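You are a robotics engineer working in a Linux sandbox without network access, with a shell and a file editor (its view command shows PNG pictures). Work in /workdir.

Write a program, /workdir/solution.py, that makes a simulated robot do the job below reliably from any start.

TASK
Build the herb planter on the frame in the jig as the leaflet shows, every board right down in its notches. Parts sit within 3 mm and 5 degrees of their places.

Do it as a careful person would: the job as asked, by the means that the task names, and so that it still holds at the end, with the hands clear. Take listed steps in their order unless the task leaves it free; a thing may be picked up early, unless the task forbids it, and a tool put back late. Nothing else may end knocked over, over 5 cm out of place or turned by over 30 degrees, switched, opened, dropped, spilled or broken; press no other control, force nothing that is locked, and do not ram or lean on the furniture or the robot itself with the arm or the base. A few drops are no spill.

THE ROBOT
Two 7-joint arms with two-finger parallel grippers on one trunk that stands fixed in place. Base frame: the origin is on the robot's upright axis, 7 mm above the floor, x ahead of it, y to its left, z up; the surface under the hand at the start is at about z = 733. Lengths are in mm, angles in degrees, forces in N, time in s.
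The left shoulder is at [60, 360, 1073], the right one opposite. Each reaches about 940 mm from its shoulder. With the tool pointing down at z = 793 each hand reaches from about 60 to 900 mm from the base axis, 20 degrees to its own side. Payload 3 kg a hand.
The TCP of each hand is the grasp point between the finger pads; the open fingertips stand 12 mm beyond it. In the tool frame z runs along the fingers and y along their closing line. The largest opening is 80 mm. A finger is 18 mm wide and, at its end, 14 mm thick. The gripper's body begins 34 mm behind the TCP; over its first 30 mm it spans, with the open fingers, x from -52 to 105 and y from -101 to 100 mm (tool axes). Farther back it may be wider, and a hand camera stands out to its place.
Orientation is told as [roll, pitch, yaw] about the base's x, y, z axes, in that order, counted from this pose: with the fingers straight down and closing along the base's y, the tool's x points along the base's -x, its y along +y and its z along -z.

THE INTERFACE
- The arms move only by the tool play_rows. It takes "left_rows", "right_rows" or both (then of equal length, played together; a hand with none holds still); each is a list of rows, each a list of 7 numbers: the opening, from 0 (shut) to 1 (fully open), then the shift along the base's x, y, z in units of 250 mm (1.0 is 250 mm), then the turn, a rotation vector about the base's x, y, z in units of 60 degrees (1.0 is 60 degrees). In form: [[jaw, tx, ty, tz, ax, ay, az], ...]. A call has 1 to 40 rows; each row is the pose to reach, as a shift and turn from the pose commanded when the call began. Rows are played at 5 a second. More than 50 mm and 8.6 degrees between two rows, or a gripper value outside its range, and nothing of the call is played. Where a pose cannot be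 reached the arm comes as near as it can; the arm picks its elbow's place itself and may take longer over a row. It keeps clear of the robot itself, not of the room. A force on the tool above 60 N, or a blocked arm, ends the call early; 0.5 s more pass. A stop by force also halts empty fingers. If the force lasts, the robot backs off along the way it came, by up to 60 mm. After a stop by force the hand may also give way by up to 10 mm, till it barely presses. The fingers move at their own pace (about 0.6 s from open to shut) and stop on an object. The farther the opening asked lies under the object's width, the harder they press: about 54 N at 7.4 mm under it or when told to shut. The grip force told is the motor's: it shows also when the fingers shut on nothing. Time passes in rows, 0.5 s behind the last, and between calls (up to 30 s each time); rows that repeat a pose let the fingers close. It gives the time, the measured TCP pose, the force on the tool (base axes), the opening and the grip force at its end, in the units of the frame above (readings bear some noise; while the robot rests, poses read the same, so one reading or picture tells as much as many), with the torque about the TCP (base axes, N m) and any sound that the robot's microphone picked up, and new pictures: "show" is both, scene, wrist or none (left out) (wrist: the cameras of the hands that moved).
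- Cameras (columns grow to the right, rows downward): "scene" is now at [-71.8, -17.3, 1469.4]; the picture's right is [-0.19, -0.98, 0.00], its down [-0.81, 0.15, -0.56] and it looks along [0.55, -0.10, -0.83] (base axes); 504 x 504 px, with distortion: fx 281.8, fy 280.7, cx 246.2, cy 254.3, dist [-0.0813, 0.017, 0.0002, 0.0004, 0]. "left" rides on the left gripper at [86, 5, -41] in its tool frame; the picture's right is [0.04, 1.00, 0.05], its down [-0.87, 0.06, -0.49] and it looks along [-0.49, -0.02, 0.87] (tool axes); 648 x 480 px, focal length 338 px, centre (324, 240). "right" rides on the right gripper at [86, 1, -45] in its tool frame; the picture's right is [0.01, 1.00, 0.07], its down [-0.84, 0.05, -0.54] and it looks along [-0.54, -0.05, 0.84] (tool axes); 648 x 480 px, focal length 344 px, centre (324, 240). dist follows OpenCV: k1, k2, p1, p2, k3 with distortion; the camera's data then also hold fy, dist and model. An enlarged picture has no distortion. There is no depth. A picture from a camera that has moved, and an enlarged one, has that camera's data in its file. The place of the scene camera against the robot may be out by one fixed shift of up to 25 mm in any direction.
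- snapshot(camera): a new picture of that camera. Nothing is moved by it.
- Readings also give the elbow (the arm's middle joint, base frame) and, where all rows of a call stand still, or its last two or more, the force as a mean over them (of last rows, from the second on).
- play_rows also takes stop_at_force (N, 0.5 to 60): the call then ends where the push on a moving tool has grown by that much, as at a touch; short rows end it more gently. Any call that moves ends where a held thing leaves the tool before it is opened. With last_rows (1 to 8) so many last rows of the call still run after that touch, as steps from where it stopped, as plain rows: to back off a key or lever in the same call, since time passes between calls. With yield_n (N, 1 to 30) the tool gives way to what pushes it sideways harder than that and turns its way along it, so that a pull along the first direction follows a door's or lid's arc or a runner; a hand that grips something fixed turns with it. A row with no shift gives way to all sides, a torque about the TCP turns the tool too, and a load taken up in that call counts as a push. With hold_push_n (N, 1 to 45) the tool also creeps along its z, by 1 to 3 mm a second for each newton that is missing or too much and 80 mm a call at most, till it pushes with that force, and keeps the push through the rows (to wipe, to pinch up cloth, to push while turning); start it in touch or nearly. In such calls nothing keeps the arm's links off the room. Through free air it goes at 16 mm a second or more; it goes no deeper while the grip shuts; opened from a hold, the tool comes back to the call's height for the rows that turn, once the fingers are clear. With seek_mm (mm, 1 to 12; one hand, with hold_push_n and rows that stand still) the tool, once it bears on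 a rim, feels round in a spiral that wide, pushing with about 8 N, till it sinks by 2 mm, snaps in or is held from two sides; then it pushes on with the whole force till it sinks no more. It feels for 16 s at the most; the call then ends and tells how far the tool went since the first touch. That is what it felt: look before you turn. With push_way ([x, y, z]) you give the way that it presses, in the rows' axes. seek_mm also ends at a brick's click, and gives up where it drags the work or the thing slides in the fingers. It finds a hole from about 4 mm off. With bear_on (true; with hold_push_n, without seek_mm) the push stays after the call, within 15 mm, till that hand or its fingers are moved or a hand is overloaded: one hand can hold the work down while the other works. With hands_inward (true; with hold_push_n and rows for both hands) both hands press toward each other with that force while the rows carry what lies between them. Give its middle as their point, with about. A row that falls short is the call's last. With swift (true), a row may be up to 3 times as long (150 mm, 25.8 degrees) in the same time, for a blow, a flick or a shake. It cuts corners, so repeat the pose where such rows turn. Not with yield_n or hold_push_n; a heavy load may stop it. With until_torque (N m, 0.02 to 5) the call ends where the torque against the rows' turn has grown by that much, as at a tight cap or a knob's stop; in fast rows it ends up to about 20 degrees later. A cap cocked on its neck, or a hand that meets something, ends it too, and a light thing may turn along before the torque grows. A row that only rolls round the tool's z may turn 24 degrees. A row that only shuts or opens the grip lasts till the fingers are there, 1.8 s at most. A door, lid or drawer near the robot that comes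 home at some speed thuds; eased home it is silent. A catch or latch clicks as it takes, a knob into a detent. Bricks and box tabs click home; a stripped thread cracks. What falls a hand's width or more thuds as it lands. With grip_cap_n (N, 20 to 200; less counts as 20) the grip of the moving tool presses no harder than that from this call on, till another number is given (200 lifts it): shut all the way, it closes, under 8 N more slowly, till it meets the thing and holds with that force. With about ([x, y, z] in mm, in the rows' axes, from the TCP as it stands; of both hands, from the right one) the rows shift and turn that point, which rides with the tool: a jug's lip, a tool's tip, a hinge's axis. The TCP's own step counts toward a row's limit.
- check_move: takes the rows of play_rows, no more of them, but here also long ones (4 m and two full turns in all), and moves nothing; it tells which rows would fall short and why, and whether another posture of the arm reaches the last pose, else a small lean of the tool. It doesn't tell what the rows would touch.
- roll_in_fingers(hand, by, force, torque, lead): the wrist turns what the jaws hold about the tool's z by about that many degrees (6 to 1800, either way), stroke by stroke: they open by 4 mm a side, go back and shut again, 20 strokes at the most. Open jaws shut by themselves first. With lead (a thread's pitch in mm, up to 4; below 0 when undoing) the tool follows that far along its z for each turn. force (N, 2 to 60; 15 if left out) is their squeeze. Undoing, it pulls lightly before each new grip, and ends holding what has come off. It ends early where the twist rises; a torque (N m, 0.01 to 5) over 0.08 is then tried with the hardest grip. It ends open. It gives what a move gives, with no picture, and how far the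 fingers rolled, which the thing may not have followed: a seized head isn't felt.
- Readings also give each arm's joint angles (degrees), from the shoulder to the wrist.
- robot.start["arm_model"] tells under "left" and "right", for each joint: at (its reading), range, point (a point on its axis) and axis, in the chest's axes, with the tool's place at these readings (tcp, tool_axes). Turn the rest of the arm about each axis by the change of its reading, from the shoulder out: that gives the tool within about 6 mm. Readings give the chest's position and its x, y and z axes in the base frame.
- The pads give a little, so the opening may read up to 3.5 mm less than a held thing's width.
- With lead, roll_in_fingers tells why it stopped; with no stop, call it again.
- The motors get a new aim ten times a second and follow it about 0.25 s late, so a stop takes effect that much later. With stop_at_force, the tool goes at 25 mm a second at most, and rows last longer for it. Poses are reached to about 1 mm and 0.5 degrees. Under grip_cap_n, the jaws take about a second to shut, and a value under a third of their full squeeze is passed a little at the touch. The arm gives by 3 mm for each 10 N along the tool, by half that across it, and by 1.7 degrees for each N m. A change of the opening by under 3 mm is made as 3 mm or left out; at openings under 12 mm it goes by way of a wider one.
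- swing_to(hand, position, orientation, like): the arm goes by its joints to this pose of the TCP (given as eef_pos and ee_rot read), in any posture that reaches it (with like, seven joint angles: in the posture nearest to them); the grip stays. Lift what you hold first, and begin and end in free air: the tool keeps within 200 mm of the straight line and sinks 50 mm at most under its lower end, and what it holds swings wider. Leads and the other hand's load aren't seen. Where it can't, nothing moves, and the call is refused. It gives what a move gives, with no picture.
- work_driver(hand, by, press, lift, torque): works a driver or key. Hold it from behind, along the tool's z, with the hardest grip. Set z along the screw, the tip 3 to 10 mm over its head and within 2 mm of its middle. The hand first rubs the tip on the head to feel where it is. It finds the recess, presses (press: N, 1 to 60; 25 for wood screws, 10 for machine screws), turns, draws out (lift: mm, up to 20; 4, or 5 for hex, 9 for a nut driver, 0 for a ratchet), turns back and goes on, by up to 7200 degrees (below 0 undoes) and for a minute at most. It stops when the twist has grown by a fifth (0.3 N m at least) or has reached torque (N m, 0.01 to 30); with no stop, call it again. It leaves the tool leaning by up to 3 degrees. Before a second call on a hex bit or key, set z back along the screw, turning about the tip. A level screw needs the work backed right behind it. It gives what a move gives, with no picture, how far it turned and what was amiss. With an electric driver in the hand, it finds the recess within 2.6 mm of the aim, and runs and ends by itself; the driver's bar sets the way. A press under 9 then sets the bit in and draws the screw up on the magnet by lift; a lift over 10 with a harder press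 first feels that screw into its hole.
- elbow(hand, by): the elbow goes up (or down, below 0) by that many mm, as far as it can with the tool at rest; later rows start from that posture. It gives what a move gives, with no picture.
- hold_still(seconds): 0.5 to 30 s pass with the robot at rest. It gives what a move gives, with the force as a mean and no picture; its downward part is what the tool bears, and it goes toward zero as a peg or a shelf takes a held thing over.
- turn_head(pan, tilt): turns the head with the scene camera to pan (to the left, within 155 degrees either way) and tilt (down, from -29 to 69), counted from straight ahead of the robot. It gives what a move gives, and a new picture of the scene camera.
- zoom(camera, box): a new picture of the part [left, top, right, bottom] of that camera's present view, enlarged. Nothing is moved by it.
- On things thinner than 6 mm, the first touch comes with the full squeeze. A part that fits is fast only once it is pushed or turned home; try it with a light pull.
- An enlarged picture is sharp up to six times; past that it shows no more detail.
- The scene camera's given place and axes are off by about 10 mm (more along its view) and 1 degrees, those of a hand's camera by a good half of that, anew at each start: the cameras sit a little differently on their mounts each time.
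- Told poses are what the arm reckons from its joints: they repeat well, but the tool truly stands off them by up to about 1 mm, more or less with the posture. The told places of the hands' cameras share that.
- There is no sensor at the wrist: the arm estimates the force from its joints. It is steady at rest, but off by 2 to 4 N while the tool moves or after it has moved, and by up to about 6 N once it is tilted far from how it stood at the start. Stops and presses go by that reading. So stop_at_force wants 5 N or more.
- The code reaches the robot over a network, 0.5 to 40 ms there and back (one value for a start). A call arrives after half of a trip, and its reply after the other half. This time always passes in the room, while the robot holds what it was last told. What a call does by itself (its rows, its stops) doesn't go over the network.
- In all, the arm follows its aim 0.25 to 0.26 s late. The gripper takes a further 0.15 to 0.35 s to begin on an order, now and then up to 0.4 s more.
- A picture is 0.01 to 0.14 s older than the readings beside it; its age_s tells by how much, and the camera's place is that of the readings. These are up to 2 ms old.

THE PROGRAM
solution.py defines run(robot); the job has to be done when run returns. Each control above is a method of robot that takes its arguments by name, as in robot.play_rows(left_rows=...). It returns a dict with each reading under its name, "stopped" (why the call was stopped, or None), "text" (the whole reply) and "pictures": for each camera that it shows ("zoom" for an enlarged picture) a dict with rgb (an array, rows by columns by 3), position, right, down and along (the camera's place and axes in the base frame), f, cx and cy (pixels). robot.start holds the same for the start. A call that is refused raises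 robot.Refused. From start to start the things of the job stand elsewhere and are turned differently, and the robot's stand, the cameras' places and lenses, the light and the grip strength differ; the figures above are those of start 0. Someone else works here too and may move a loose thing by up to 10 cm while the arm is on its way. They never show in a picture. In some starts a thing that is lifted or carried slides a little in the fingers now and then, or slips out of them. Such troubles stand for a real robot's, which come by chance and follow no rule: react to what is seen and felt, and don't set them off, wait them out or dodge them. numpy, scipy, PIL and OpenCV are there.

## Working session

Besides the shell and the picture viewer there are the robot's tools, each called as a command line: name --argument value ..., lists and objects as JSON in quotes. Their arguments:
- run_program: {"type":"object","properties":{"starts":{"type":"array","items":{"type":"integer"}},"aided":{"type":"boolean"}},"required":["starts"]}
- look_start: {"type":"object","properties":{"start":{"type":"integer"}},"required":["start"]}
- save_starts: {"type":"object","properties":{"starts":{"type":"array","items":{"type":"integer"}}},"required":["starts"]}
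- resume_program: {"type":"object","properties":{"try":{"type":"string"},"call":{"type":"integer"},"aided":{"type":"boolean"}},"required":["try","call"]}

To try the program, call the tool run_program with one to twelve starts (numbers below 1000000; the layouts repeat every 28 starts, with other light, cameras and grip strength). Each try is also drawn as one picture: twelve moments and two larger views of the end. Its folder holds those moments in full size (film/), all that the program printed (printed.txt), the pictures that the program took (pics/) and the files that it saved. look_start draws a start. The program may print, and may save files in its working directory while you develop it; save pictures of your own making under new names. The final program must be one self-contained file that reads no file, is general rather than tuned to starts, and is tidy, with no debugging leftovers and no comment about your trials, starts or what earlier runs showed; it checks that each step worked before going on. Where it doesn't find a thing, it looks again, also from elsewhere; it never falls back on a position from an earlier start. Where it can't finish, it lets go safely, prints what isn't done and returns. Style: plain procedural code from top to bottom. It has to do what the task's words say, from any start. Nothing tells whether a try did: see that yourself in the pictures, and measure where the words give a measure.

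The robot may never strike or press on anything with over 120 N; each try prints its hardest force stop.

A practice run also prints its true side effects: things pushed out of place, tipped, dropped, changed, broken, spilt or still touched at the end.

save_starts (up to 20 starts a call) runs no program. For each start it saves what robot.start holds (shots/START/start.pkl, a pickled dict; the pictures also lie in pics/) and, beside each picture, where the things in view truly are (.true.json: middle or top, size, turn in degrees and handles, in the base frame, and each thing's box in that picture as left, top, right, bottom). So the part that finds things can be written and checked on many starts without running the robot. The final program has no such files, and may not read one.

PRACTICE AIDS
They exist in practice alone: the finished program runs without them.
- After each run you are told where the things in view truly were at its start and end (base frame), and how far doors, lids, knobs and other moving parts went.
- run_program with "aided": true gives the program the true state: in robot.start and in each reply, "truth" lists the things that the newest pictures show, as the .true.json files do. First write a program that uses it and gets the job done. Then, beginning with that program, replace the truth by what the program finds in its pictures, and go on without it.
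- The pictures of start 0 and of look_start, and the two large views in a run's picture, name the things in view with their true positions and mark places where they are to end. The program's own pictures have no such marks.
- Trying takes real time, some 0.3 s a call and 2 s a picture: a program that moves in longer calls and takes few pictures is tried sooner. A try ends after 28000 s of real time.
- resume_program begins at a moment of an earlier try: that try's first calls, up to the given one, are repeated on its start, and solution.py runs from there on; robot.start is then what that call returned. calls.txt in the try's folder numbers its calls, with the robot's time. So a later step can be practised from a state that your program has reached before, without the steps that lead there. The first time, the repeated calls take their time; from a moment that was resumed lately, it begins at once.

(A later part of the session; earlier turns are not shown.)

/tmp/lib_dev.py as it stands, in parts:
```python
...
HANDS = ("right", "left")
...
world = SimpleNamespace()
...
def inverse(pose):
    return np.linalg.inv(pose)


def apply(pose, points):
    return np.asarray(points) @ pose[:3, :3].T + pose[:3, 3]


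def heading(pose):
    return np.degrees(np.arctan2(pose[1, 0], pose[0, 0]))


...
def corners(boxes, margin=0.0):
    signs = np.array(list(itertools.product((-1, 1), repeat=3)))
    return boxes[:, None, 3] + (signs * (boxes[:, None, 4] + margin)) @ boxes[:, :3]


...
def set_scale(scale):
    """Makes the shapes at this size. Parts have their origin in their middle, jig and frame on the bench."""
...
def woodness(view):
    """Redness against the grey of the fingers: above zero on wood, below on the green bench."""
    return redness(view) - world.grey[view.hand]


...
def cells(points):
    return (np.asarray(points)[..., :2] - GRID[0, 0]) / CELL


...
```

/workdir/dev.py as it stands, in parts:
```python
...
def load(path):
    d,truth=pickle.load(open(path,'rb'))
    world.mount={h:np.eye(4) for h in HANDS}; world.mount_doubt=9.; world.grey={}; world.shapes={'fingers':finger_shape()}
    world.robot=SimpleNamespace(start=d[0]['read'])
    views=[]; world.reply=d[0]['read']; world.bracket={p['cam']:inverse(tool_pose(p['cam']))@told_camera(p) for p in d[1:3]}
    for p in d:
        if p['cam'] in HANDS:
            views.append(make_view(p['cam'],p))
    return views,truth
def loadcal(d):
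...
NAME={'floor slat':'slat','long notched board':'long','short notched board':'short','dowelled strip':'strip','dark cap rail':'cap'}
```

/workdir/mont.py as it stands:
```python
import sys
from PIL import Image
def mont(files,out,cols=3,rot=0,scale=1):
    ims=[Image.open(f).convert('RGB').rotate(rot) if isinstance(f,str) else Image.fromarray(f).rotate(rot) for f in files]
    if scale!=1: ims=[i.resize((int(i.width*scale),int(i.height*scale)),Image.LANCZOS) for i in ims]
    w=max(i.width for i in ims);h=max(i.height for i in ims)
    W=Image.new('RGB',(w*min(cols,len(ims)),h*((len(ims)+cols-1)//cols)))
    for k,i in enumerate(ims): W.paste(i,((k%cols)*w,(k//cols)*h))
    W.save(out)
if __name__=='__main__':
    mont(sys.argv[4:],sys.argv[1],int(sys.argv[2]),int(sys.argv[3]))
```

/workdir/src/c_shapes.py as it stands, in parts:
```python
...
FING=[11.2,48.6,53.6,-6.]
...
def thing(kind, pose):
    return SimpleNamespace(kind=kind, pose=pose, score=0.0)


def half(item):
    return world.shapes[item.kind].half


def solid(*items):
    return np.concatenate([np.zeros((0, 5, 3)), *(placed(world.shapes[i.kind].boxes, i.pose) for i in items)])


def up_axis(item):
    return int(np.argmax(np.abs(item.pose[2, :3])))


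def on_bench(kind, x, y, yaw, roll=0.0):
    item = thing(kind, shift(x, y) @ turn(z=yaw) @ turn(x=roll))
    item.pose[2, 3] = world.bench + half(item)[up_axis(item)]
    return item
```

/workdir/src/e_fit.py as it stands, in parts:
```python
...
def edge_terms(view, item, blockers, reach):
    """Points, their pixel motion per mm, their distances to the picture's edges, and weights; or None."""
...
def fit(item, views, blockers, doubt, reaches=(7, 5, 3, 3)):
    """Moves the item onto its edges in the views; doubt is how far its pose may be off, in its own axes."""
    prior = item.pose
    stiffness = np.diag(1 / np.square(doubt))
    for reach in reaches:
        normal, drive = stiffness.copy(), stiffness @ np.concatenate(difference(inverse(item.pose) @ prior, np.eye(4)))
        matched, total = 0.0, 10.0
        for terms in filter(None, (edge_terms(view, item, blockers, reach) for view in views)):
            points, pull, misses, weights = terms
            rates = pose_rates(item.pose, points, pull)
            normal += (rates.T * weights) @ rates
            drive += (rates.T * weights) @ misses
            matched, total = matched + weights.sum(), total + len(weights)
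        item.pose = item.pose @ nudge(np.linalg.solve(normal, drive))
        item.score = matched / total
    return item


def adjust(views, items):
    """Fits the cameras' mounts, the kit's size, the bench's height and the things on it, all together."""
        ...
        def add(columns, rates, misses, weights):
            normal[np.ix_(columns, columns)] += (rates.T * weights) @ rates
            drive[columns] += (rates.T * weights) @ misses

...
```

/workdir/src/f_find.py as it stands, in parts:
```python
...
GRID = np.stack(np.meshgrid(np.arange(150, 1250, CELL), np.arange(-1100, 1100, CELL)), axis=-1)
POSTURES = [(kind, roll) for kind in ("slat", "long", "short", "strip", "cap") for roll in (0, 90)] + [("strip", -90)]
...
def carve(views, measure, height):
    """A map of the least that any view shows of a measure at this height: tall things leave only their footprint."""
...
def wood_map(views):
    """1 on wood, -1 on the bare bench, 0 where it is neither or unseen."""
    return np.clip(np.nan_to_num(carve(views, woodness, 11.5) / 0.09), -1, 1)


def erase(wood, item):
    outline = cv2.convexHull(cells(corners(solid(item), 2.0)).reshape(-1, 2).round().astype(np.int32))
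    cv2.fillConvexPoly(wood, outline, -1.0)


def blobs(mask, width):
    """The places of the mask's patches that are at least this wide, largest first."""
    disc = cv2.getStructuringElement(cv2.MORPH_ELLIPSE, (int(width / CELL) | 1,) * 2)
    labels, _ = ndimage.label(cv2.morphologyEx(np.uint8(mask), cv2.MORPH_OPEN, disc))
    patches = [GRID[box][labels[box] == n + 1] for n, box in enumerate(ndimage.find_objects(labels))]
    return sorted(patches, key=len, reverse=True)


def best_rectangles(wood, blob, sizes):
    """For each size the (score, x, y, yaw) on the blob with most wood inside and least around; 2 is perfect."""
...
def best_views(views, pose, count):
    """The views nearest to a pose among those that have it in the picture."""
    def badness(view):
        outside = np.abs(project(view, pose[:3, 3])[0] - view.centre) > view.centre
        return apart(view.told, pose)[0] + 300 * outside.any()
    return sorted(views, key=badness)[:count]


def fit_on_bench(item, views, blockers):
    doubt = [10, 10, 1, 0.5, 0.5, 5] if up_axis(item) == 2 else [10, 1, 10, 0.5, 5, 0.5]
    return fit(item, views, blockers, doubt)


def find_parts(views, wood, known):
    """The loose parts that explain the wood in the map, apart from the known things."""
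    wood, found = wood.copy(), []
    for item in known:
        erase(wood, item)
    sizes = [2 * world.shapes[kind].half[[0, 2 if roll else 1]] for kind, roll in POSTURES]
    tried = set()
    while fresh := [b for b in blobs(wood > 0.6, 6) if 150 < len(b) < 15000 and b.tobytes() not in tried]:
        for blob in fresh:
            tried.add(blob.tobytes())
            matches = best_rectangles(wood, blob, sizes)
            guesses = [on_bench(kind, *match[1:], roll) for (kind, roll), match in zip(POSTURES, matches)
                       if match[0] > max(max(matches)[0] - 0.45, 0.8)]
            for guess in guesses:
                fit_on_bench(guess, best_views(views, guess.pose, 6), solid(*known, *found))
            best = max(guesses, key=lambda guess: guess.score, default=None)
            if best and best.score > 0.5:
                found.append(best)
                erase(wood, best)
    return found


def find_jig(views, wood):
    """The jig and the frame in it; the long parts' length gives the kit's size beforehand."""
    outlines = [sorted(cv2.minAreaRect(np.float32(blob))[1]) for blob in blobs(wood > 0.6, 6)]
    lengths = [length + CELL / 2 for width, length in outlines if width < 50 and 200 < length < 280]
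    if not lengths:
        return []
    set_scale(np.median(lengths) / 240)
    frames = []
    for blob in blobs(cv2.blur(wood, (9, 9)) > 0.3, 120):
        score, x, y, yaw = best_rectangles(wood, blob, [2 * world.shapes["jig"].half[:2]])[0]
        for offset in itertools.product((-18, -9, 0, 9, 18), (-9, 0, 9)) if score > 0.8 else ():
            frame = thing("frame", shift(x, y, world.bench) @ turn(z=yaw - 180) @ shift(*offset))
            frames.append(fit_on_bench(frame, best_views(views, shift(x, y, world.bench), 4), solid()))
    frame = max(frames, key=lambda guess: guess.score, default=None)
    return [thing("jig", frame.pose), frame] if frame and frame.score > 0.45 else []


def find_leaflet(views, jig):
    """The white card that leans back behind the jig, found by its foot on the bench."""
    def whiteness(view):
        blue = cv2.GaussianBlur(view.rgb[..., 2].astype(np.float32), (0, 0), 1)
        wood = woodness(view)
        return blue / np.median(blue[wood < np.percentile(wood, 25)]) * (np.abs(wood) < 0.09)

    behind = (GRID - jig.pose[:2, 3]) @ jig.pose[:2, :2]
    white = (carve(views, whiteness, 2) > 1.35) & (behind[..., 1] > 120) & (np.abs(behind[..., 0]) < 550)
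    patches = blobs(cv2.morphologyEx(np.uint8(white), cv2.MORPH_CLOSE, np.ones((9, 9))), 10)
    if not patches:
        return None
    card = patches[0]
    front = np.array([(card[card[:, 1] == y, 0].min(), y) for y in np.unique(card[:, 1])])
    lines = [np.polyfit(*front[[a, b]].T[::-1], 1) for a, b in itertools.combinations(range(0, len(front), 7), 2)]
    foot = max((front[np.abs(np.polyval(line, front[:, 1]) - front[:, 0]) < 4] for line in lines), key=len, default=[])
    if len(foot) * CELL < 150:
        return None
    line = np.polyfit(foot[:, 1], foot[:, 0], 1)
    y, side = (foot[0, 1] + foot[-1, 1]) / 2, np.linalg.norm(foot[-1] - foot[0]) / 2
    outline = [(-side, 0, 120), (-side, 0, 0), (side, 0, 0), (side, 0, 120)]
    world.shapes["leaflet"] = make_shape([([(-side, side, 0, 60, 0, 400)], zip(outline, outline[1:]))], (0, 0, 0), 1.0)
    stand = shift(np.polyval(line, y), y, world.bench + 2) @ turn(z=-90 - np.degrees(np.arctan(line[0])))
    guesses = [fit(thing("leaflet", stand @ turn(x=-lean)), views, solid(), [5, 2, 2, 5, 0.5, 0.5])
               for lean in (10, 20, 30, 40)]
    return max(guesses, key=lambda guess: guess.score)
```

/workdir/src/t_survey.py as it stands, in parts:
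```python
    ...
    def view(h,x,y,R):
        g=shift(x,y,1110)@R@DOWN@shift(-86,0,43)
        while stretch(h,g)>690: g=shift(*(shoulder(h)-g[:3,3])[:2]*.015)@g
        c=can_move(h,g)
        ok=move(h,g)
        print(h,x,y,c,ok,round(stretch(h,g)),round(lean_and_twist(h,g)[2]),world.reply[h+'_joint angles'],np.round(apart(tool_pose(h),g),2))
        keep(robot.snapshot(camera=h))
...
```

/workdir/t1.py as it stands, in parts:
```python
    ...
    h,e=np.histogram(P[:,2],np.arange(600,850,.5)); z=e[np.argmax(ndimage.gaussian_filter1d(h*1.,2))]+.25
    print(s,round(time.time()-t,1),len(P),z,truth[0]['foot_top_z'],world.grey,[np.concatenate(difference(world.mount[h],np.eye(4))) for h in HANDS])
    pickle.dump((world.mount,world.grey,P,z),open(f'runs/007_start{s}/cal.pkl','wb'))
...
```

```bash
cd /workdir && for s in 11 12 14 16; do echo == $s; grep -v '^ *$' runs/009_start$s/printed.txt | grep -n -e left -e False| cut -c1-130; done; echo; grep -v '^ *$' runs/008_start8/printed.txt | cut -c1-40; grep -i -e stop -e force runs/009_start14/calls.txt | cut -c1-250
```

```text
== 11
15:left 470 70 True True 563 69 [18.9, 14.7, 8.2, 103.5, 17.5, 81.2, 19.5] [0.59 0.31]
16:left 470 210 True True 537 64 [14.9, 8.2, 2.1, 110.8, -1.7, 87.5, 19.5] [0.56 0.4 ]
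17:left 470 350 True True 512 42 [4.2, 4.1, -5.1, 116.3, 8.9, 85.2, -6.1] [0.53 0.26]
18:left 470 490 True True 519 36 [-0.9, 6.0, -11.1, 114.5, -12.6, 82.7, -5.5] [0.45 0.45]
19:left 470 630 True True 580 15 [-12.7, 16.9, -16.5, 99.5, 0.5, 90.7, -31.8] [0.56 0.26]
20:left 470 770 True False 618 12 [-12.1, 16.8, -17.4, 101.2, -4.5, 85.9, -30.2] [142.87  13.66]
21:left 620 770 True False 574 -73 [-13.3, 13.3, -15.5, 105.8, -5.7, 77.0, -45.0] [97.21 72.79]
22:left 760 770 True False 578 -136 [-14.1, 10.9, -14.0, 110.0, -6.5, 66.5, -58.3] [192.96 119.71]
23:left 760 630 True True 517 -137 [-27.8, 18.8, 6.3, 115.4, -5.7, 9.6, -178.5] [1.47 1.2 ]
24:left 760 490 True True 480 -139 [-26.7, 13.4, 15.8, 123.4, -4.3, 8.1, -181.2] [0.91 0.3 ]
25:left 760 350 True True 468 -134 [-14.0, 11.6, 13.6, 125.6, -14.8, 7.7, -167.3] [0.44 0.32]
26:left 760 210 True True 487 -119 [9.7, 13.8, 1.2, 120.3, -32.8, 12.1, -139.1] [0.23 0.27]
27:left 760 70 True True 538 -106 [22.1, 20.7, 1.7, 107.9, -40.0, 22.5, -123.0] [0.32 0.1 ]
28:left 600 150 True True 576 -7 [24.5, 14.0, 3.9, 100.7, -0.8, 65.1, -51.5] [0.68 0.32]
== 12
13:left 470 70 True True 563 69 [16.2, 15.0, 11.2, 103.3, 16.8, 81.2, 19.6] [1.25 0.27]
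14:left 470 210 True True 537 64 [12.2, 8.4, 4.9, 110.4, -2.1, 87.9, 19.9] [0.87 0.13]
15:left 470 350 True True 512 42 [1.5, 4.1, -2.6, 116.3, 9.1, 85.3, -6.1] [0.9  0.29]
16:left 470 490 True True 519 36 [-3.3, 6.0, -8.5, 114.5, -13.0, 82.8, -5.3] [0.37 0.33]
17:left 470 630 True True 580 15 [-14.8, 16.7, -14.1, 99.7, 0.0, 90.6, -31.6] [0.36 0.12]
18:left 470 770 True False 618 12 [-16.4, 23.2, -19.4, 94.4, -14.2, 79.5, -28.3] [38.86  0.51]
19:left 620 770 True True 574 -73 [-24.3, 16.3, -4.6, 101.0, -9.9, 58.9, -114.3] [1.34 1.23]
20:left 760 770 True False 578 -136 [-37.8, 28.0, 7.9, 100.2, -8.3, 16.7, -174.3] [2.04 1.16]
21:left 760 630 True True 517 -137 [-35.7, 19.1, 14.3, 115.2, -10.0, 10.3, -175.5] [0.84 0.31]
22:left 760 490 True True 480 -139 [-33.2, 14.0, 21.8, 123.5, -10.3, 7.8, -176.8] [0.38 0.1 ]
23:left 760 350 True True 468 -134 [-20.3, 12.0, 19.5, 125.5, -20.0, 7.5, -163.5] [0.28 0.14]
24:left 760 210 True True 487 -119 [3.3, 14.0, 7.7, 119.7, -36.9, 13.3, -136.1] [0.49 0.1 ]
25:left 760 70 True True 538 -106 [16.0, 21.0, 8.4, 107.5, -44.0, 23.9, -120.5] [0.34 0.1 ]
26:left 600 150 True True 576 -7 [18.4, 14.2, 10.6, 100.9, -3.0, 64.9, -50.2] [0.28 0.33]
== 14
15:left 470 70 True True 563 69 [20.9, 14.6, 5.9, 103.5, 18.1, 81.3, 18.9] [0.35 0.11]
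16:left 470 210 True True 537 64 [17.0, 8.5, 0.0, 110.3, -1.6, 88.0, 19.4] [0.73 0.13]
17:left 470 350 True True 512 42 [6.2, 4.1, -7.3, 116.3, 9.1, 85.1, -6.1] [0.6  0.13]
18:left 470 490 True True 519 36 [1.1, 6.0, -13.0, 114.6, -12.8, 82.6, -5.6] [0.67 0.12]
19:left 470 630 True False 580 15 [-7.1, 12.6, -17.2, 105.5, -3.2, 86.8, -25.3] [33.24  5.85]
20:left 470 770 True False 618 12 [-6.5, 12.4, -17.2, 106.8, -5.6, 84.5, -22.5] [197.05  10.82]
21:left 620 770 True False 574 -73 [-7.0, 10.2, -16.0, 109.5, -6.8, 78.3, -33.2] [132.83  78.27]
22:left 760 770 True False 578 -136 [-7.5, 9.3, -15.1, 111.3, -8.6, 71.5, -44.2] [225.3 126.9]
23:left 760 630 True False 518 -137 [-17.0, 16.5, -4.5, 117.1, -10.5, 11.9, -162.7] [14.18  9.21]
24:left 760 490 True True 480 -139 [-25.5, 13.3, 15.0, 123.4, 0.1, 8.2, -185.5] [0.98 0.8 ]
25:left 760 350 True True 468 -134 [-11.2, 11.5, 10.9, 126.1, -12.8, 6.4, -169.0] [0.65 0.3 ]
26:left 760 210 True True 487 -119 [13.3, 13.8, -2.4, 120.5, -31.4, 11.6, -139.9] [0.6 0.3]
27:left 760 70 True True 538 -107 [25.3, 20.7, -1.8, 108.3, -38.5, 21.6, -123.7] [0.4 0.3]
28:left 600 150 True True 576 -7 [27.4, 13.8, 0.6, 101.1, 0.0, 64.7, -52.3] [0.17 0.54]
== 16
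15:left 470 70 True True 563 69 [15.0, 14.8, 12.5, 103.7, 16.6, 80.8, 20.0] [0.66 0.1 ]
16:left 470 210 True True 537 64 [10.9, 8.2, 6.1, 110.7, -2.1, 87.7, 19.9] [1.18 0.3 ]
17:left 470 350 True True 512 42 [0.4, 4.3, -1.3, 116.1, 8.7, 85.4, -6.1] [0.58 0.32]
18:left 470 490 True True 519 36 [-4.4, 5.9, -7.3, 114.6, -13.2, 82.8, -5.1] [0.55 0.12]
19:left 470 630 True True 580 15 [-15.8, 16.7, -13.0, 99.6, -0.3, 90.6, -31.3] [0.74 0.1 ]
20:left 470 770 True False 618 12 [-14.5, 16.0, -13.5, 102.3, -4.4, 85.7, -27.8] [157.75  14.  ]
21:left 620 770 True False 574 -73 [-16.3, 12.5, -10.3, 106.3, -8.0, 72.4, -56.2] [83.28 57.89]
22:left 760 770 True False 578 -136 [-17.3, 11.3, -8.9, 111.1, -11.8, 55.5, -73.5] [159.7   97.67]
23:left 760 630 True True 518 -137 [-31.3, 18.8, 9.9, 114.7, -8.3, 11.7, -176.9] [0.29 1.38]
24:left 760 490 True True 480 -139 [-30.5, 13.7, 19.5, 123.5, -6.3, 7.8, -180.0] [0.46 0.31]
25:left 760 350 True True 468 -134 [-16.5, 11.8, 15.8, 125.7, -17.9, 7.1, -164.9] [0.41 0.28]
26:left 760 210 True True 487 -119 [6.2, 14.0, 4.9, 120.0, -34.6, 12.5, -138.0] [1.12 0.29]
27:left 760 70 True True 538 -106 [18.8, 20.8, 5.3, 107.7, -41.9, 23.1, -121.9] [0.28 0.1 ]
28:left 600 150 True True 576 -7 [21.4, 14.3, 7.3, 100.4, -2.0, 65.6, -50.8] [0.93 0.3 ]

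right 470 -70 True True 563 -69 [13.1, 1
right 470 -210 True True 538 -64 [9.2, 8
right 620 -210 True True 564 20 [9.6, 13
right 760 -210 True True 487 119 [-2.9, 
right 760 -70 True True 538 106 [10.7, 2
right 600 -150 True True 577 7 [13.1, 14
left 470 70 True True 563 69 [20.8, 14.5
left 470 210 True True 538 64 [16.8, 8.4
left 470 350 True True 512 42 [6.1, 4.2,
left 620 350 True True 520 -33 [11.0, 5.
left 760 350 True True 468 -134 [-5.1, 1
left 760 210 True True 487 -119 [20.3, 1
left 760 70 True True 538 -106 [32.0, 20
left 600 150 True True 577 -7 [37.5, 14.
```

View /workdir/runs/009_start14/film.png

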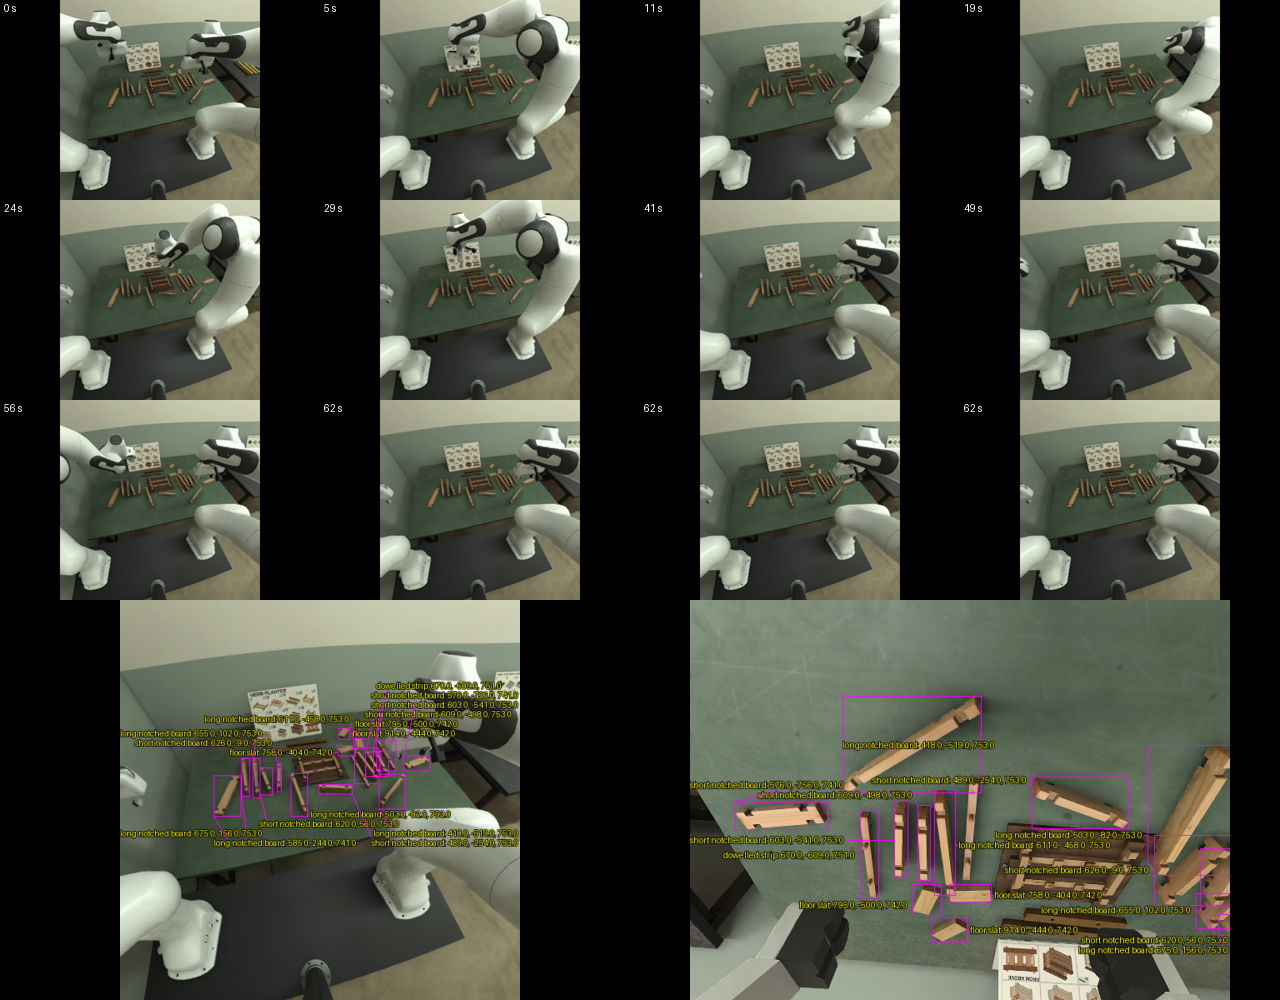

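```bash
cd /workdir && python - <<'E'
import re
p='src/e_fit.py'; s=open(p).read()
s=s.replace("        item.score = matched / total\n","        item.score, item.evidence = matched / total, matched - 0.45 * total\n")
open(p,'w').write(s)
p='src/f_find.py'; s=open(p).read()
a=s.index('def fit_on_bench'); b=s.index('def find_jig')
s=s[:a]+'''def fit_on_bench(item, views, blockers):
    doubt = [10, 10, 0.03, 0.02, 0.02, 5] if up_axis(item) == 2 else [10, 0.03, 10, 0.02, 5, 0.02]
    return fit(item, views, blockers, doubt)


def likeliest(guesses, views, blockers):
    views = best_views(views, guesses[0].pose, 6)
    return max((fit_on_bench(thing(g.kind, g.pose), views, blockers) for g in guesses), key=lambda g: g.evidence)


def find_parts(views, wood, known):
    """The loose parts that explain the wood in the map, apart from the known things."""
    wood, found, choices, tried = wood.copy(), [], [], set()
    for item in known:
        erase(wood, item)
    sizes = [2 * world.shapes[kind].half[[0, 2 if roll else 1]] for kind, roll in POSTURES]
    while fresh := [b for b in blobs(wood > 0.6, 6) if 150 < len(b) < 15000 and b.tobytes() not in tried]:
        for blob in fresh:
            tried.add(blob.tobytes())
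            matches = best_rectangles(wood, blob, sizes)
            guesses = [on_bench(kind, *match[1:], roll) for (kind, roll), match in zip(POSTURES, matches)
                       if match[0] > max(max(matches)[0] - 0.7, 0.8)]
            if guesses and (best := likeliest(guesses, views, solid(*known, *found))).score > 0.35:
                found.append(best)
                choices.append(guesses + [best])
                erase(wood, best)
    for n, guesses in enumerate(choices):
        found[n] = likeliest(guesses, views, solid(*known, *found[:n], *found[n + 1:]))
    return [part for part in found if part.score > 0.5]


'''+s[b:]
a=s.index('def find_leaflet'); b=s.index('    if not patches')
s=s[:a]+'''def find_leaflet(views, jig):
    """The white card that leans back behind the jig, found by its foot on the bench."""
    def darkness(view):
        blue, wood = cv2.GaussianBlur(view.rgb[..., 2].astype(np.float32), (0, 0), 1), woodness(view)
        return np.median(blue[wood < np.percentile(wood, 25)]) / (blue + 1)

    behind = (GRID - jig.pose[:2, 3]) @ jig.pose[:2, :2]
    white = (carve(views, darkness, 2) < 0.65) & (np.abs(carve(views, woodness, 2) - 0.02) < 0.07)
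    patches = blobs(white & (np.abs(behind[..., 1] - 280) < 160) & (np.abs(behind[..., 0]) < 480), 30)
'''+s[b:]
open(p,'w').write(s)
p='src/c_shapes.py'; s=open(p).read()
s=s.replace("pose=pose, score=0.0)","pose=pose, score=0.0, evidence=0.0)")
open(p,'w').write(s)
s=open('dev.py').read()
s=s.replace("        if p['cam'] in HANDS:\n","        if p['cam'] in HANDS and p['position'][1]<400:\n")
s+='''
def sdir(s): return sorted(glob.glob(f'/workdir/runs/00[789]_start{s}'))[0]
'''
open('dev.py','w').write(s)
E
rm runs/007*/cal.pkl
cat > t6.py <<'E'
from dev import *
import dev
dev.USE_FINGERS=False
F=[]
for s in map(int,sys.argv[1:]):
    views,truth,P=loadcal(sdir(s))
    t=[time.time()]; wood=wood_map(views); t+=[time.time()]
    fx=find_jig(views,wood); t+=[time.time()]; s0=world.scale
    if not fx: print(s,'NO JIG'); continue
    lf=find_leaflet(views,fx[0]); t+=[time.time()]
    parts=find_parts(views,wood,fx+([lf] if lf else [])); t+=[time.time()]
    adjust(views,fx+parts); t+=[time.time()]
    print(s,np.diff(t).round(1),round(s0*240,1),round(world.scale*240,1),round(world.bench,2),truth[0]['foot_top_z'],'frame',round(fx[1].score,2),fx[0].pose[:2,3].round(),round(heading(fx[0].pose)),'leaflet',lf and ((inverse(fx[0].pose)@lf.pose)[:3,3].round(),float(round(heading(inverse(fx[0].pose)@lf.pose),1)),float(round(lf.score,2)),float(np.degrees(np.arccos(lf.pose[2,2])).round(1)),round(world.shapes['leaflet'].boxes[0,4,0])))
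    print('  ',len(parts),' '.join(f'{p.kind[:2]}{up_axis(p)}:{p.score*100:.0f}' for p in sorted(parts,key=lambda p:p.kind)))
    E=[]
    for th in truth:
        p=min(parts,key=lambda p:np.linalg.norm(p.pose[:2,3]-th['centre'][:2])); e=p.pose[:2,3]-th['centre'][:2]
        if p.kind!=NAME[th['name']] or np.abs(e).max()>3: print('   WRONG',th['name'],th['centre'],p.kind,e)
        else: E.append(e)
    print('   err',np.mean(E,0),np.std(E,0),np.abs(E).max().round(1))
    pickle.dump((fx,lf,parts,world.scale,world.bench,world.mount,world.shapes.get('leaflet'),wood),open(sdir(s)+'/found.pkl','wb'))
    for h in HANDS:
        R=[[] for _ in range(6)]
        for v in views:
            if v.hand!=h: continue
            tm=edge_terms(v,thing('fingers',v.tool),solid(),8)
            if not tm: continue
            P,pull,m,w=tm; L=apply(inverse(v.tool),P); pl=pull@v.tool[:3,:3]
            for l,q,mm,ww in zip(L,pl,m,w):
                k=0 if abs(l[2]-FING[0])<.01 else 1 if abs(abs(l[1])-FING[1])<.01 else 2
                if ww>.1: R[k+3*int(l[1]>0)].append(l[2]+mm/q[2] if k==0 else l[1]+mm/q[1])
        F.append([np.median(r) if r else np.nan for r in R])
F=np.array(F);print(np.nanmedian(F,0),np.nanstd(F,0))
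E
export OMP_NUM_THREADS=1 OPENBLAS_NUM_THREADS=1
(python t6.py 0 1 2 3 4 5 6 7 8 9 > /tmp/a.txt 2>&1 &) ; python t6.py 10 11 12 13 14 15 16 17 18 19 > /tmp/b.txt 2>&1; sleep 20; cat /tmp/a.txt /tmp/b.txt
```

```text
0 [0.4 1.6 1.1 9.5 1.2] 255.5 253.3 731.97 [733.0, 750.0] frame 0.73 [ 645. -207.] -96 leaflet (array([-24., 258.,   5.]), 0.3, 0.63, 23.1, 221)
   17 ca2:78 lo2:81 lo2:80 lo2:76 lo2:76 lo2:76 sh1:77 sh1:80 sh2:79 sh2:78 sh2:79 sh2:81 sl2:78 sl2:83 sl2:76 st2:76 st2:83
   WRONG long notched board [660.0, -15.0, 754.0] strip [  3.13 -41.21]
   err [-0.48 -0.4 ] [0.32 0.43] 1.0
1 [ 0.5  1.9  1.1 10.7  1.4] 259.4 257.9 730.62 [731.0, 748.0] frame 0.72 [ 663. -195.] -90 leaflet (array([ 26., 268.,   6.]), -1.1, 0.64, 23.9, 206)
   20 ca2:84 ca2:84 lo2:82 lo2:78 lo2:79 lo2:82 lo2:83 lo2:77 sh1:81 sh2:80 sh2:80 sh2:84 sh2:77 sh2:79 sl2:77 sl2:79 sl2:79 sl1:57 st2:84 st2:86
   err [-0.14 -1.17] [0.57 0.47] 2.0
2 [ 0.5  1.7  1.1 10.8  1.5] 233.9 231.3 737.18 [737.0, 752.0] frame 0.62 [ 692. -224.] -93 leaflet (array([-55., 264.,   6.]), -0.6, 0.7, 24.3, 210)
   19 ca2:80 ca2:77 lo1:71 lo2:75 lo2:74 lo2:67 lo2:77 lo2:72 sh1:74 sh2:74 sh2:76 sh2:77 sh2:74 sh2:79 sl2:81 sl2:84 sl2:82 st2:75 st2:69
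   err [-0.33 -0.28] [0.24 0.32] 0.8
3 [ 0.4  1.4  1.  12.   1.4] 232.3 230.9 734.29 [734.0, 749.0] frame 0.49 [ 678. -112.] -90 leaflet (array([-62., 279.,   6.]), -0.8, 0.61, 17.6, 75)
   19 ca2:78 ca2:65 lo1:71 lo2:80 lo2:77 lo2:76 lo2:70 lo2:73 sh2:79 sh2:75 sh2:71 sh2:76 sh2:67 sh2:70 sl2:82 sl2:83 sl2:69 st2:69 st2:74
   err [ 0.31 -1.15] [0.56 0.56] 2.1
4 [ 0.5  1.5  1.1 10.7  1.3] 234.1 231.4 747.49 [747.0, 763.0] frame 0.66 [ 716. -185.] -100 leaflet (array([ 74., 262.,   3.]), 1.3, 0.68, 39.0, 202)
   19 ca2:77 ca2:78 lo1:78 lo1:70 lo1:70 lo2:71 lo2:71 lo2:77 sh1:73 sh1:74 sh2:74 sh2:78 sh2:75 sh2:77 sl2:77 sl2:74 sl2:75 st2:73 st2:81
   err [-0.6   0.04] [0.26 0.34] 1.3
5 [ 0.4  2.   1.  10.7  1.3] 239.0 236.5 741.97 [742.0, 758.0] frame 0.64 [ 673. -103.] -97 leaflet (array([ -7., 254.,   2.]), 1.6, 0.72, 29.8, 212)
   19 ca2:74 ca2:76 lo1:80 lo2:67 lo2:68 lo2:81 lo2:65 lo2:64 sh1:67 sh2:82 sh2:80 sh2:82 sh2:69 sh2:74 sl2:74 sl2:74 sl2:72 st2:70 st2:81
   err [-0.33 -0.54] [0.31 0.35] 1.2
6 [0.5 2.1 1.1 9.5 1.3] 244.4 242.7 732.35 [732.0, 749.0] frame 0.69 [ 644. -106.] -95 leaflet (array([ 39., 283.,   3.]), -2.9, 0.69, 32.6, 193)
   20 ca2:81 ca2:76 lo1:80 lo2:71 lo2:61 lo2:73 lo2:84 lo2:73 sh1:65 sh1:75 sh2:71 sh2:72 sh2:77 sh2:77 sl2:73 sl2:70 sl2:76 sl1:51 st2:80 st2:75
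   err [ 0.12 -0.04] [0.29 0.51] 0.8
7 [ 0.4  1.4  1.  11.2  1.3] 246.3 242.8 749.7 [749.0, 765.0] frame 0.6 [ 673. -324.] -105 leaflet (array([-23., 274.,   1.]), 3.0, 0.69, 35.2, 194)
   20 ca2:67 ca2:65 lo1:61 lo1:68 lo2:64 lo2:70 lo2:76 lo2:74 sh1:70 sh1:72 sh2:70 sh2:69 sh2:74 sh2:70 sl2:65 sl2:68 sl2:75 sl1:57 st2:70 st2:77
   err [-0.36  0.34] [0.26 0.26] 0.8
8 [0.3 1.4 0.8 8.7 1. ] 233.1 230.7 737.88 [738.0, 753.0] frame 0.67 [ 651. -135.] -96 leaflet (array([ 57., 260.,   3.]), -2.3, 0.73, 28.5, 188)
   17 ca2:81 ca2:80 lo1:72 lo2:82 lo2:79 lo2:79 sh1:64 sh1:79 sh2:66 sh2:74 sh2:74 sh2:79 sh2:82 sl2:84 sl2:82 st2:79 st2:82
   WRONG floor slat [627.0, -672.0, 746.0] short [-120.34   87.01]
   WRONG long notched board [578.0, -504.0, 757.0] short [21.85 96.61]
   WRONG long notched board [381.0, -185.0, 757.0] short [-9.5  37.28]
   err [-0.11  0.12] [0.22 0.28] 0.6
9 [0.5 1.7 1.1 9.8 1.3] 236.4 233.7 734.31 [735.0, 750.0] frame 0.67 [ 660. -195.] -87 leaflet (array([ 25., 270.,   3.]), 3.4, 0.54, 31.9, 189)
   19 ca2:59 ca2:67 lo1:67 lo2:64 lo2:74 lo2:74 lo2:77 lo2:74 sh1:73 sh1:69 sh2:61 sh2:77 sh2:78 sh2:79 sl2:68 sl2:68 sl2:77 st2:67 st2:74
   err [ 0.48 -0.05] [0.57 0.47] 1.4
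[  9.86 -49.44 -54.4    9.81  49.47  54.34] [0.39 0.27 0.27 0.41 0.28 0.28]
10 [0.3 1.9 1.  9.8 1.1] 236.9 234.4 732.19 [732.0, 748.0] frame 0.58 [668.  51.] -85 leaflet (array([  8., 287.,   4.]), -1.8, 0.69, 25.7, 190)
   19 ca2:78 ca2:79 lo2:68 lo2:77 lo2:73 lo2:75 lo2:78 sh1:65 sh1:74 sh1:78 sh2:69 sh2:75 sh2:74 sh2:72 sl2:82 sl2:82 sl2:80 st2:74 st2:79
   WRONG long notched board [542.0, 506.0, 739.0] short [38.13  7.55]
   err [0.1  0.16] [0.37 0.49] 1.0
11 [ 0.4  1.6  1.1 10.1  1.1] 232.3 229.1 742.9 [742.0, 757.0] frame 0.54 [ 697. -221.] -103 leaflet (array([ 19., 259.,   4.]), -2.2, 0.88, 30.5, 214)
   19 ca2:76 ca2:71 lo1:75 lo2:71 lo2:75 lo2:75 lo2:77 lo2:82 sh1:68 sh1:67 sh2:72 sh2:62 sh2:68 sh2:71 sl2:77 sl2:71 sl2:68 st2:70 st2:62
   err [-0.22  0.28] [0.45 0.33] 0.9
12 [ 0.4  1.9  1.  10.   1.1] 233.2 229.9 746.6 [746.0, 762.0] frame 0.55 [673. -93.] -97 leaflet (array([ 57., 260.,   3.]), 3.5, 0.7, 31.5, 220)
   19 ca2:73 ca2:71 lo1:63 lo1:65 lo2:67 lo2:70 lo2:69 lo2:72 sh1:72 sh1:72 sh2:72 sh2:70 sh2:70 sh2:68 sl2:70 sl2:74 sl2:67 st2:60 st2:78
   err [-0.24  0.45] [0.36 0.51] 1.4
13 [ 0.4  2.2  1.1 10.   1.2] 223.7 221.4 734.22 [734.0, 748.0] frame 0.72 [656. -72.] -91 leaflet (array([-40., 259.,   4.]), -0.3, 0.7, 32.2, 220)
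   19 ca2:82 ca2:77 lo1:76 lo1:73 lo1:72 lo2:79 lo2:78 lo2:70 sh1:71 sh1:75 sh2:71 sh2:72 sh2:75 sh2:75 sl2:82 sl2:81 sl2:79 st2:78 st2:68
   err [-0.37  0.11] [0.35 0.27] 0.9
14 [0.5 2.1 1.1 9.9 1.3] 233.2 230.3 734.84 [734.0, 750.0] frame 0.61 [ 657. -223.] -90 leaflet (array([-105.,  285.,    4.]), 1.9, 0.89, 29.5, 191)
   20 ca2:78 ca2:75 lo1:74 lo2:78 lo2:81 lo2:71 lo2:83 lo2:68 sh1:68 sh2:71 sh2:72 sh2:74 sh2:76 sh2:80 sl1:53 sl2:77 sl2:76 sl2:80 st2:77 st2:77
   err [0.12 0.1 ] [0.27 0.34] 0.7
15 [ 0.4  2.   1.1 10.2  1.4] 260.1 258.0 748.04 [748.0, 765.0] frame 0.73 [ 690. -123.] -91 leaflet (array([-22., 270.,   7.]), 1.0, 0.69, 47.8, 209)
   19 ca2:77 ca2:71 lo2:73 lo2:70 lo2:75 lo2:80 lo2:67 lo2:75 sh1:77 sh2:74 sh2:72 sh2:81 sh2:76 sh2:72 sl2:76 sl2:78 sl2:79 st2:81 st2:69
   err [-0.5  -0.09] [0.41 0.26] 1.2
16 [0.4 1.5 1.1 9.8 1.2] 243.6 240.5 733.46 [733.0, 749.0] frame 0.58 [ 632. -186.] -93 leaflet (array([-42., 263.,   6.]), -1.5, 0.7, 28.6, 222)
   19 ca2:75 ca2:77 lo1:74 lo2:73 lo2:74 lo2:70 lo2:71 lo2:69 sh1:72 sh1:69 sh2:73 sh2:69 sh2:74 sh2:68 sl2:73 sl2:73 sl2:70 st2:79 st2:75
   err [0.14 0.14] [0.31 0.34] 0.8
17 [ 0.4  1.9  1.2 10.1  1.3] 227.9 225.0 733.66 [734.0, 749.0] frame 0.61 [ 684. -145.] -95 leaflet (array([ -8., 263.,   4.]), -2.6, 0.7, 34.2, 217)
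   20 ca2:77 ca2:72 lo1:67 lo1:71 lo1:72 lo2:78 lo2:71 lo2:80 sh1:77 sh1:70 sh2:78 sh2:77 sh2:74 sh2:72 sl1:52 sl2:78 sl2:73 sl2:76 st2:73 st2:69
   err [0.03 0.23] [0.26 0.36] 0.9
18 [0.4 2.1 1.3 9.6 1.2] 228.2 225.7 745.92 [745.0, 760.0] frame 0.63 [667. -94.] -86 leaflet (array([ 22., 264.,   2.]), 0.4, 0.63, 37.8, 199)
   20 ca2:76 ca2:75 lo1:68 lo1:64 lo1:57 lo2:78 lo2:72 lo2:74 sh1:72 sh2:68 sh2:72 sh2:70 sh2:73 sh2:54 sl2:73 sl2:77 sl2:77 sl1:58 st2:73 st2:71
   err [-1.17 -0.25] [0.27 0.54] 1.6
19 [0.4 2.  1.  9.7 1.2] 233.5 231.3 731.88 [732.0, 748.0] frame 0.58 [ 693. -113.] -98 leaflet (array([-65., 261.,   2.]), 2.5, 0.66, 30.8, 200)
   19 ca2:80 ca2:75 lo1:64 lo1:65 lo1:60 lo1:61 lo2:68 lo2:82 sh1:72 sh2:73 sh2:60 sh2:63 sh2:69 sh2:80 sl2:76 sl2:79 sl2:79 st2:69 st2:80
   err [0.21 0.04] [0.44 0.54] 1.0
[  9.7  -49.52 -54.49   9.75  49.56  54.55] [0.36 0.3  0.31 0.28 0.21 0.23]
```

```bash
cd /workdir && cat > t8.py <<'E'
from dev import *
for s in range(20):
    d=sdir(s); P=pickle.load(open(d+'/cal.pkl','rb'))[2]
    fx=pickle.load(open(d+'/found.pkl','rb'))[0]
    L=apply(inverse(fx[0].pose),P)
    L=L[(L[:,2]>12)&(L[:,2]<400)&(L[:,1]>150)&(L[:,1]<520)&(abs(L[:,0])<500)]
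    rng=np.random.default_rng(0)
    A=np.column_stack([L[:,0],L[:,2],np.ones(len(L))])
    on=max((np.abs(A@np.linalg.lstsq(A[k],L[k,1],rcond=None)[0]-L[:,1])<3 for k in rng.integers(len(L),size=(300,3))),key=np.sum)
    c=np.linalg.lstsq(A[on],L[on,1],rcond=None)[0]
    print(s,len(L),on.sum(),np.degrees(np.arctan(c[:2])),c[2].round(1),np.percentile(L[on,0],[0,2,98,100]).round(),L[on,2].max().round())
ims=[]
for s in (0,8,3,18):
    views,truth,P=loadcal(sdir(s))
    fx,lf,parts,sc,world.bench,world.mount,ls,wood=pickle.load(open(sdir(s)+'/found.pkl','rb')); set_scale(sc)
    im=np.dstack([((wood+1)*127).astype(np.uint8)]*3)
    for it in fx[:1]+parts:
        cv2.polylines(im,[cv2.convexHull(cells(corners(solid(it))).reshape(-1,2).round().astype(np.int32))],True,(255,0,0))
    ims.append(np.ascontiguousarray(im.transpose(1,0,2)[::-1,::-1][100:,250:1100]))
mont(ims,'/tmp/m.png',2)
E
python t8.py
```

```text
0 386 280 [ 0.22 29.54] 256.1 [-236. -233.  164.  194.] 128.0
1 295 226 [-1.   29.99] 266.9 [-172. -161.  211.  228.] 95.0
2 317 217 [-0.27 30.56] 261.4 [-236. -226.  139.  151.] 72.0
3 123 31 [-6.83 -7.42] 216.9 [-110.  -75.  393.  393.] 162.0
4 182 61 [ 1.49 30.96] 256.5 [-67. -66. 266. 266.] 83.0
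5 280 155 [ 1.58 28.94] 252.3 [-206. -187.  195.  346.] 82.0
6 549 388 [-3.52 30.36] 282.6 [-137. -123.  219.  229.] 129.0
7 208 54 [ 3.88 65.21] 172.7 [-290. -289.  125.  193.] 62.0
8 215 121 [-2.44 29.24] 260.1 [-116. -109.  180.  251.] 87.0
9 162 94 [ 2.89 29.69] 264.5 [-163. -154.  211.  211.] 56.0
10 519 351 [-2.18 29.12] 285.3 [-168. -154.  195.  198.] 76.0
11 565 475 [-1.81 29.83] 256.6 [-174. -159.  211.  224.] 134.0
12 228 173 [ 2.89 28.47] 256.3 [-128. -122.  240.  259.] 92.0
13 348 177 [-0.85 30.04] 254.2 [-246. -245.  177.  375.] 96.0
14 370 223 [ 2.17 30.89] 284.8 [-286. -283.   73.   84.] 83.0
15 144 34 [-27.17  52.77] 143.4 [-199. -199.   27.   27.] 45.0
16 368 284 [-1.81 29.45] 259.5 [-232. -217.  161.  170.] 110.0
17 321 146 [-2.05 31.15] 258.5 [-224. -198.  262.  262.] 61.0
18 904 675 [ 0.81 30.63] 259.2 [-175. -151.  211.  299.] 115.0
19 314 189 [ 1.87 28.71] 262.0 [-235. -228.  131.  132.] 90.0
```

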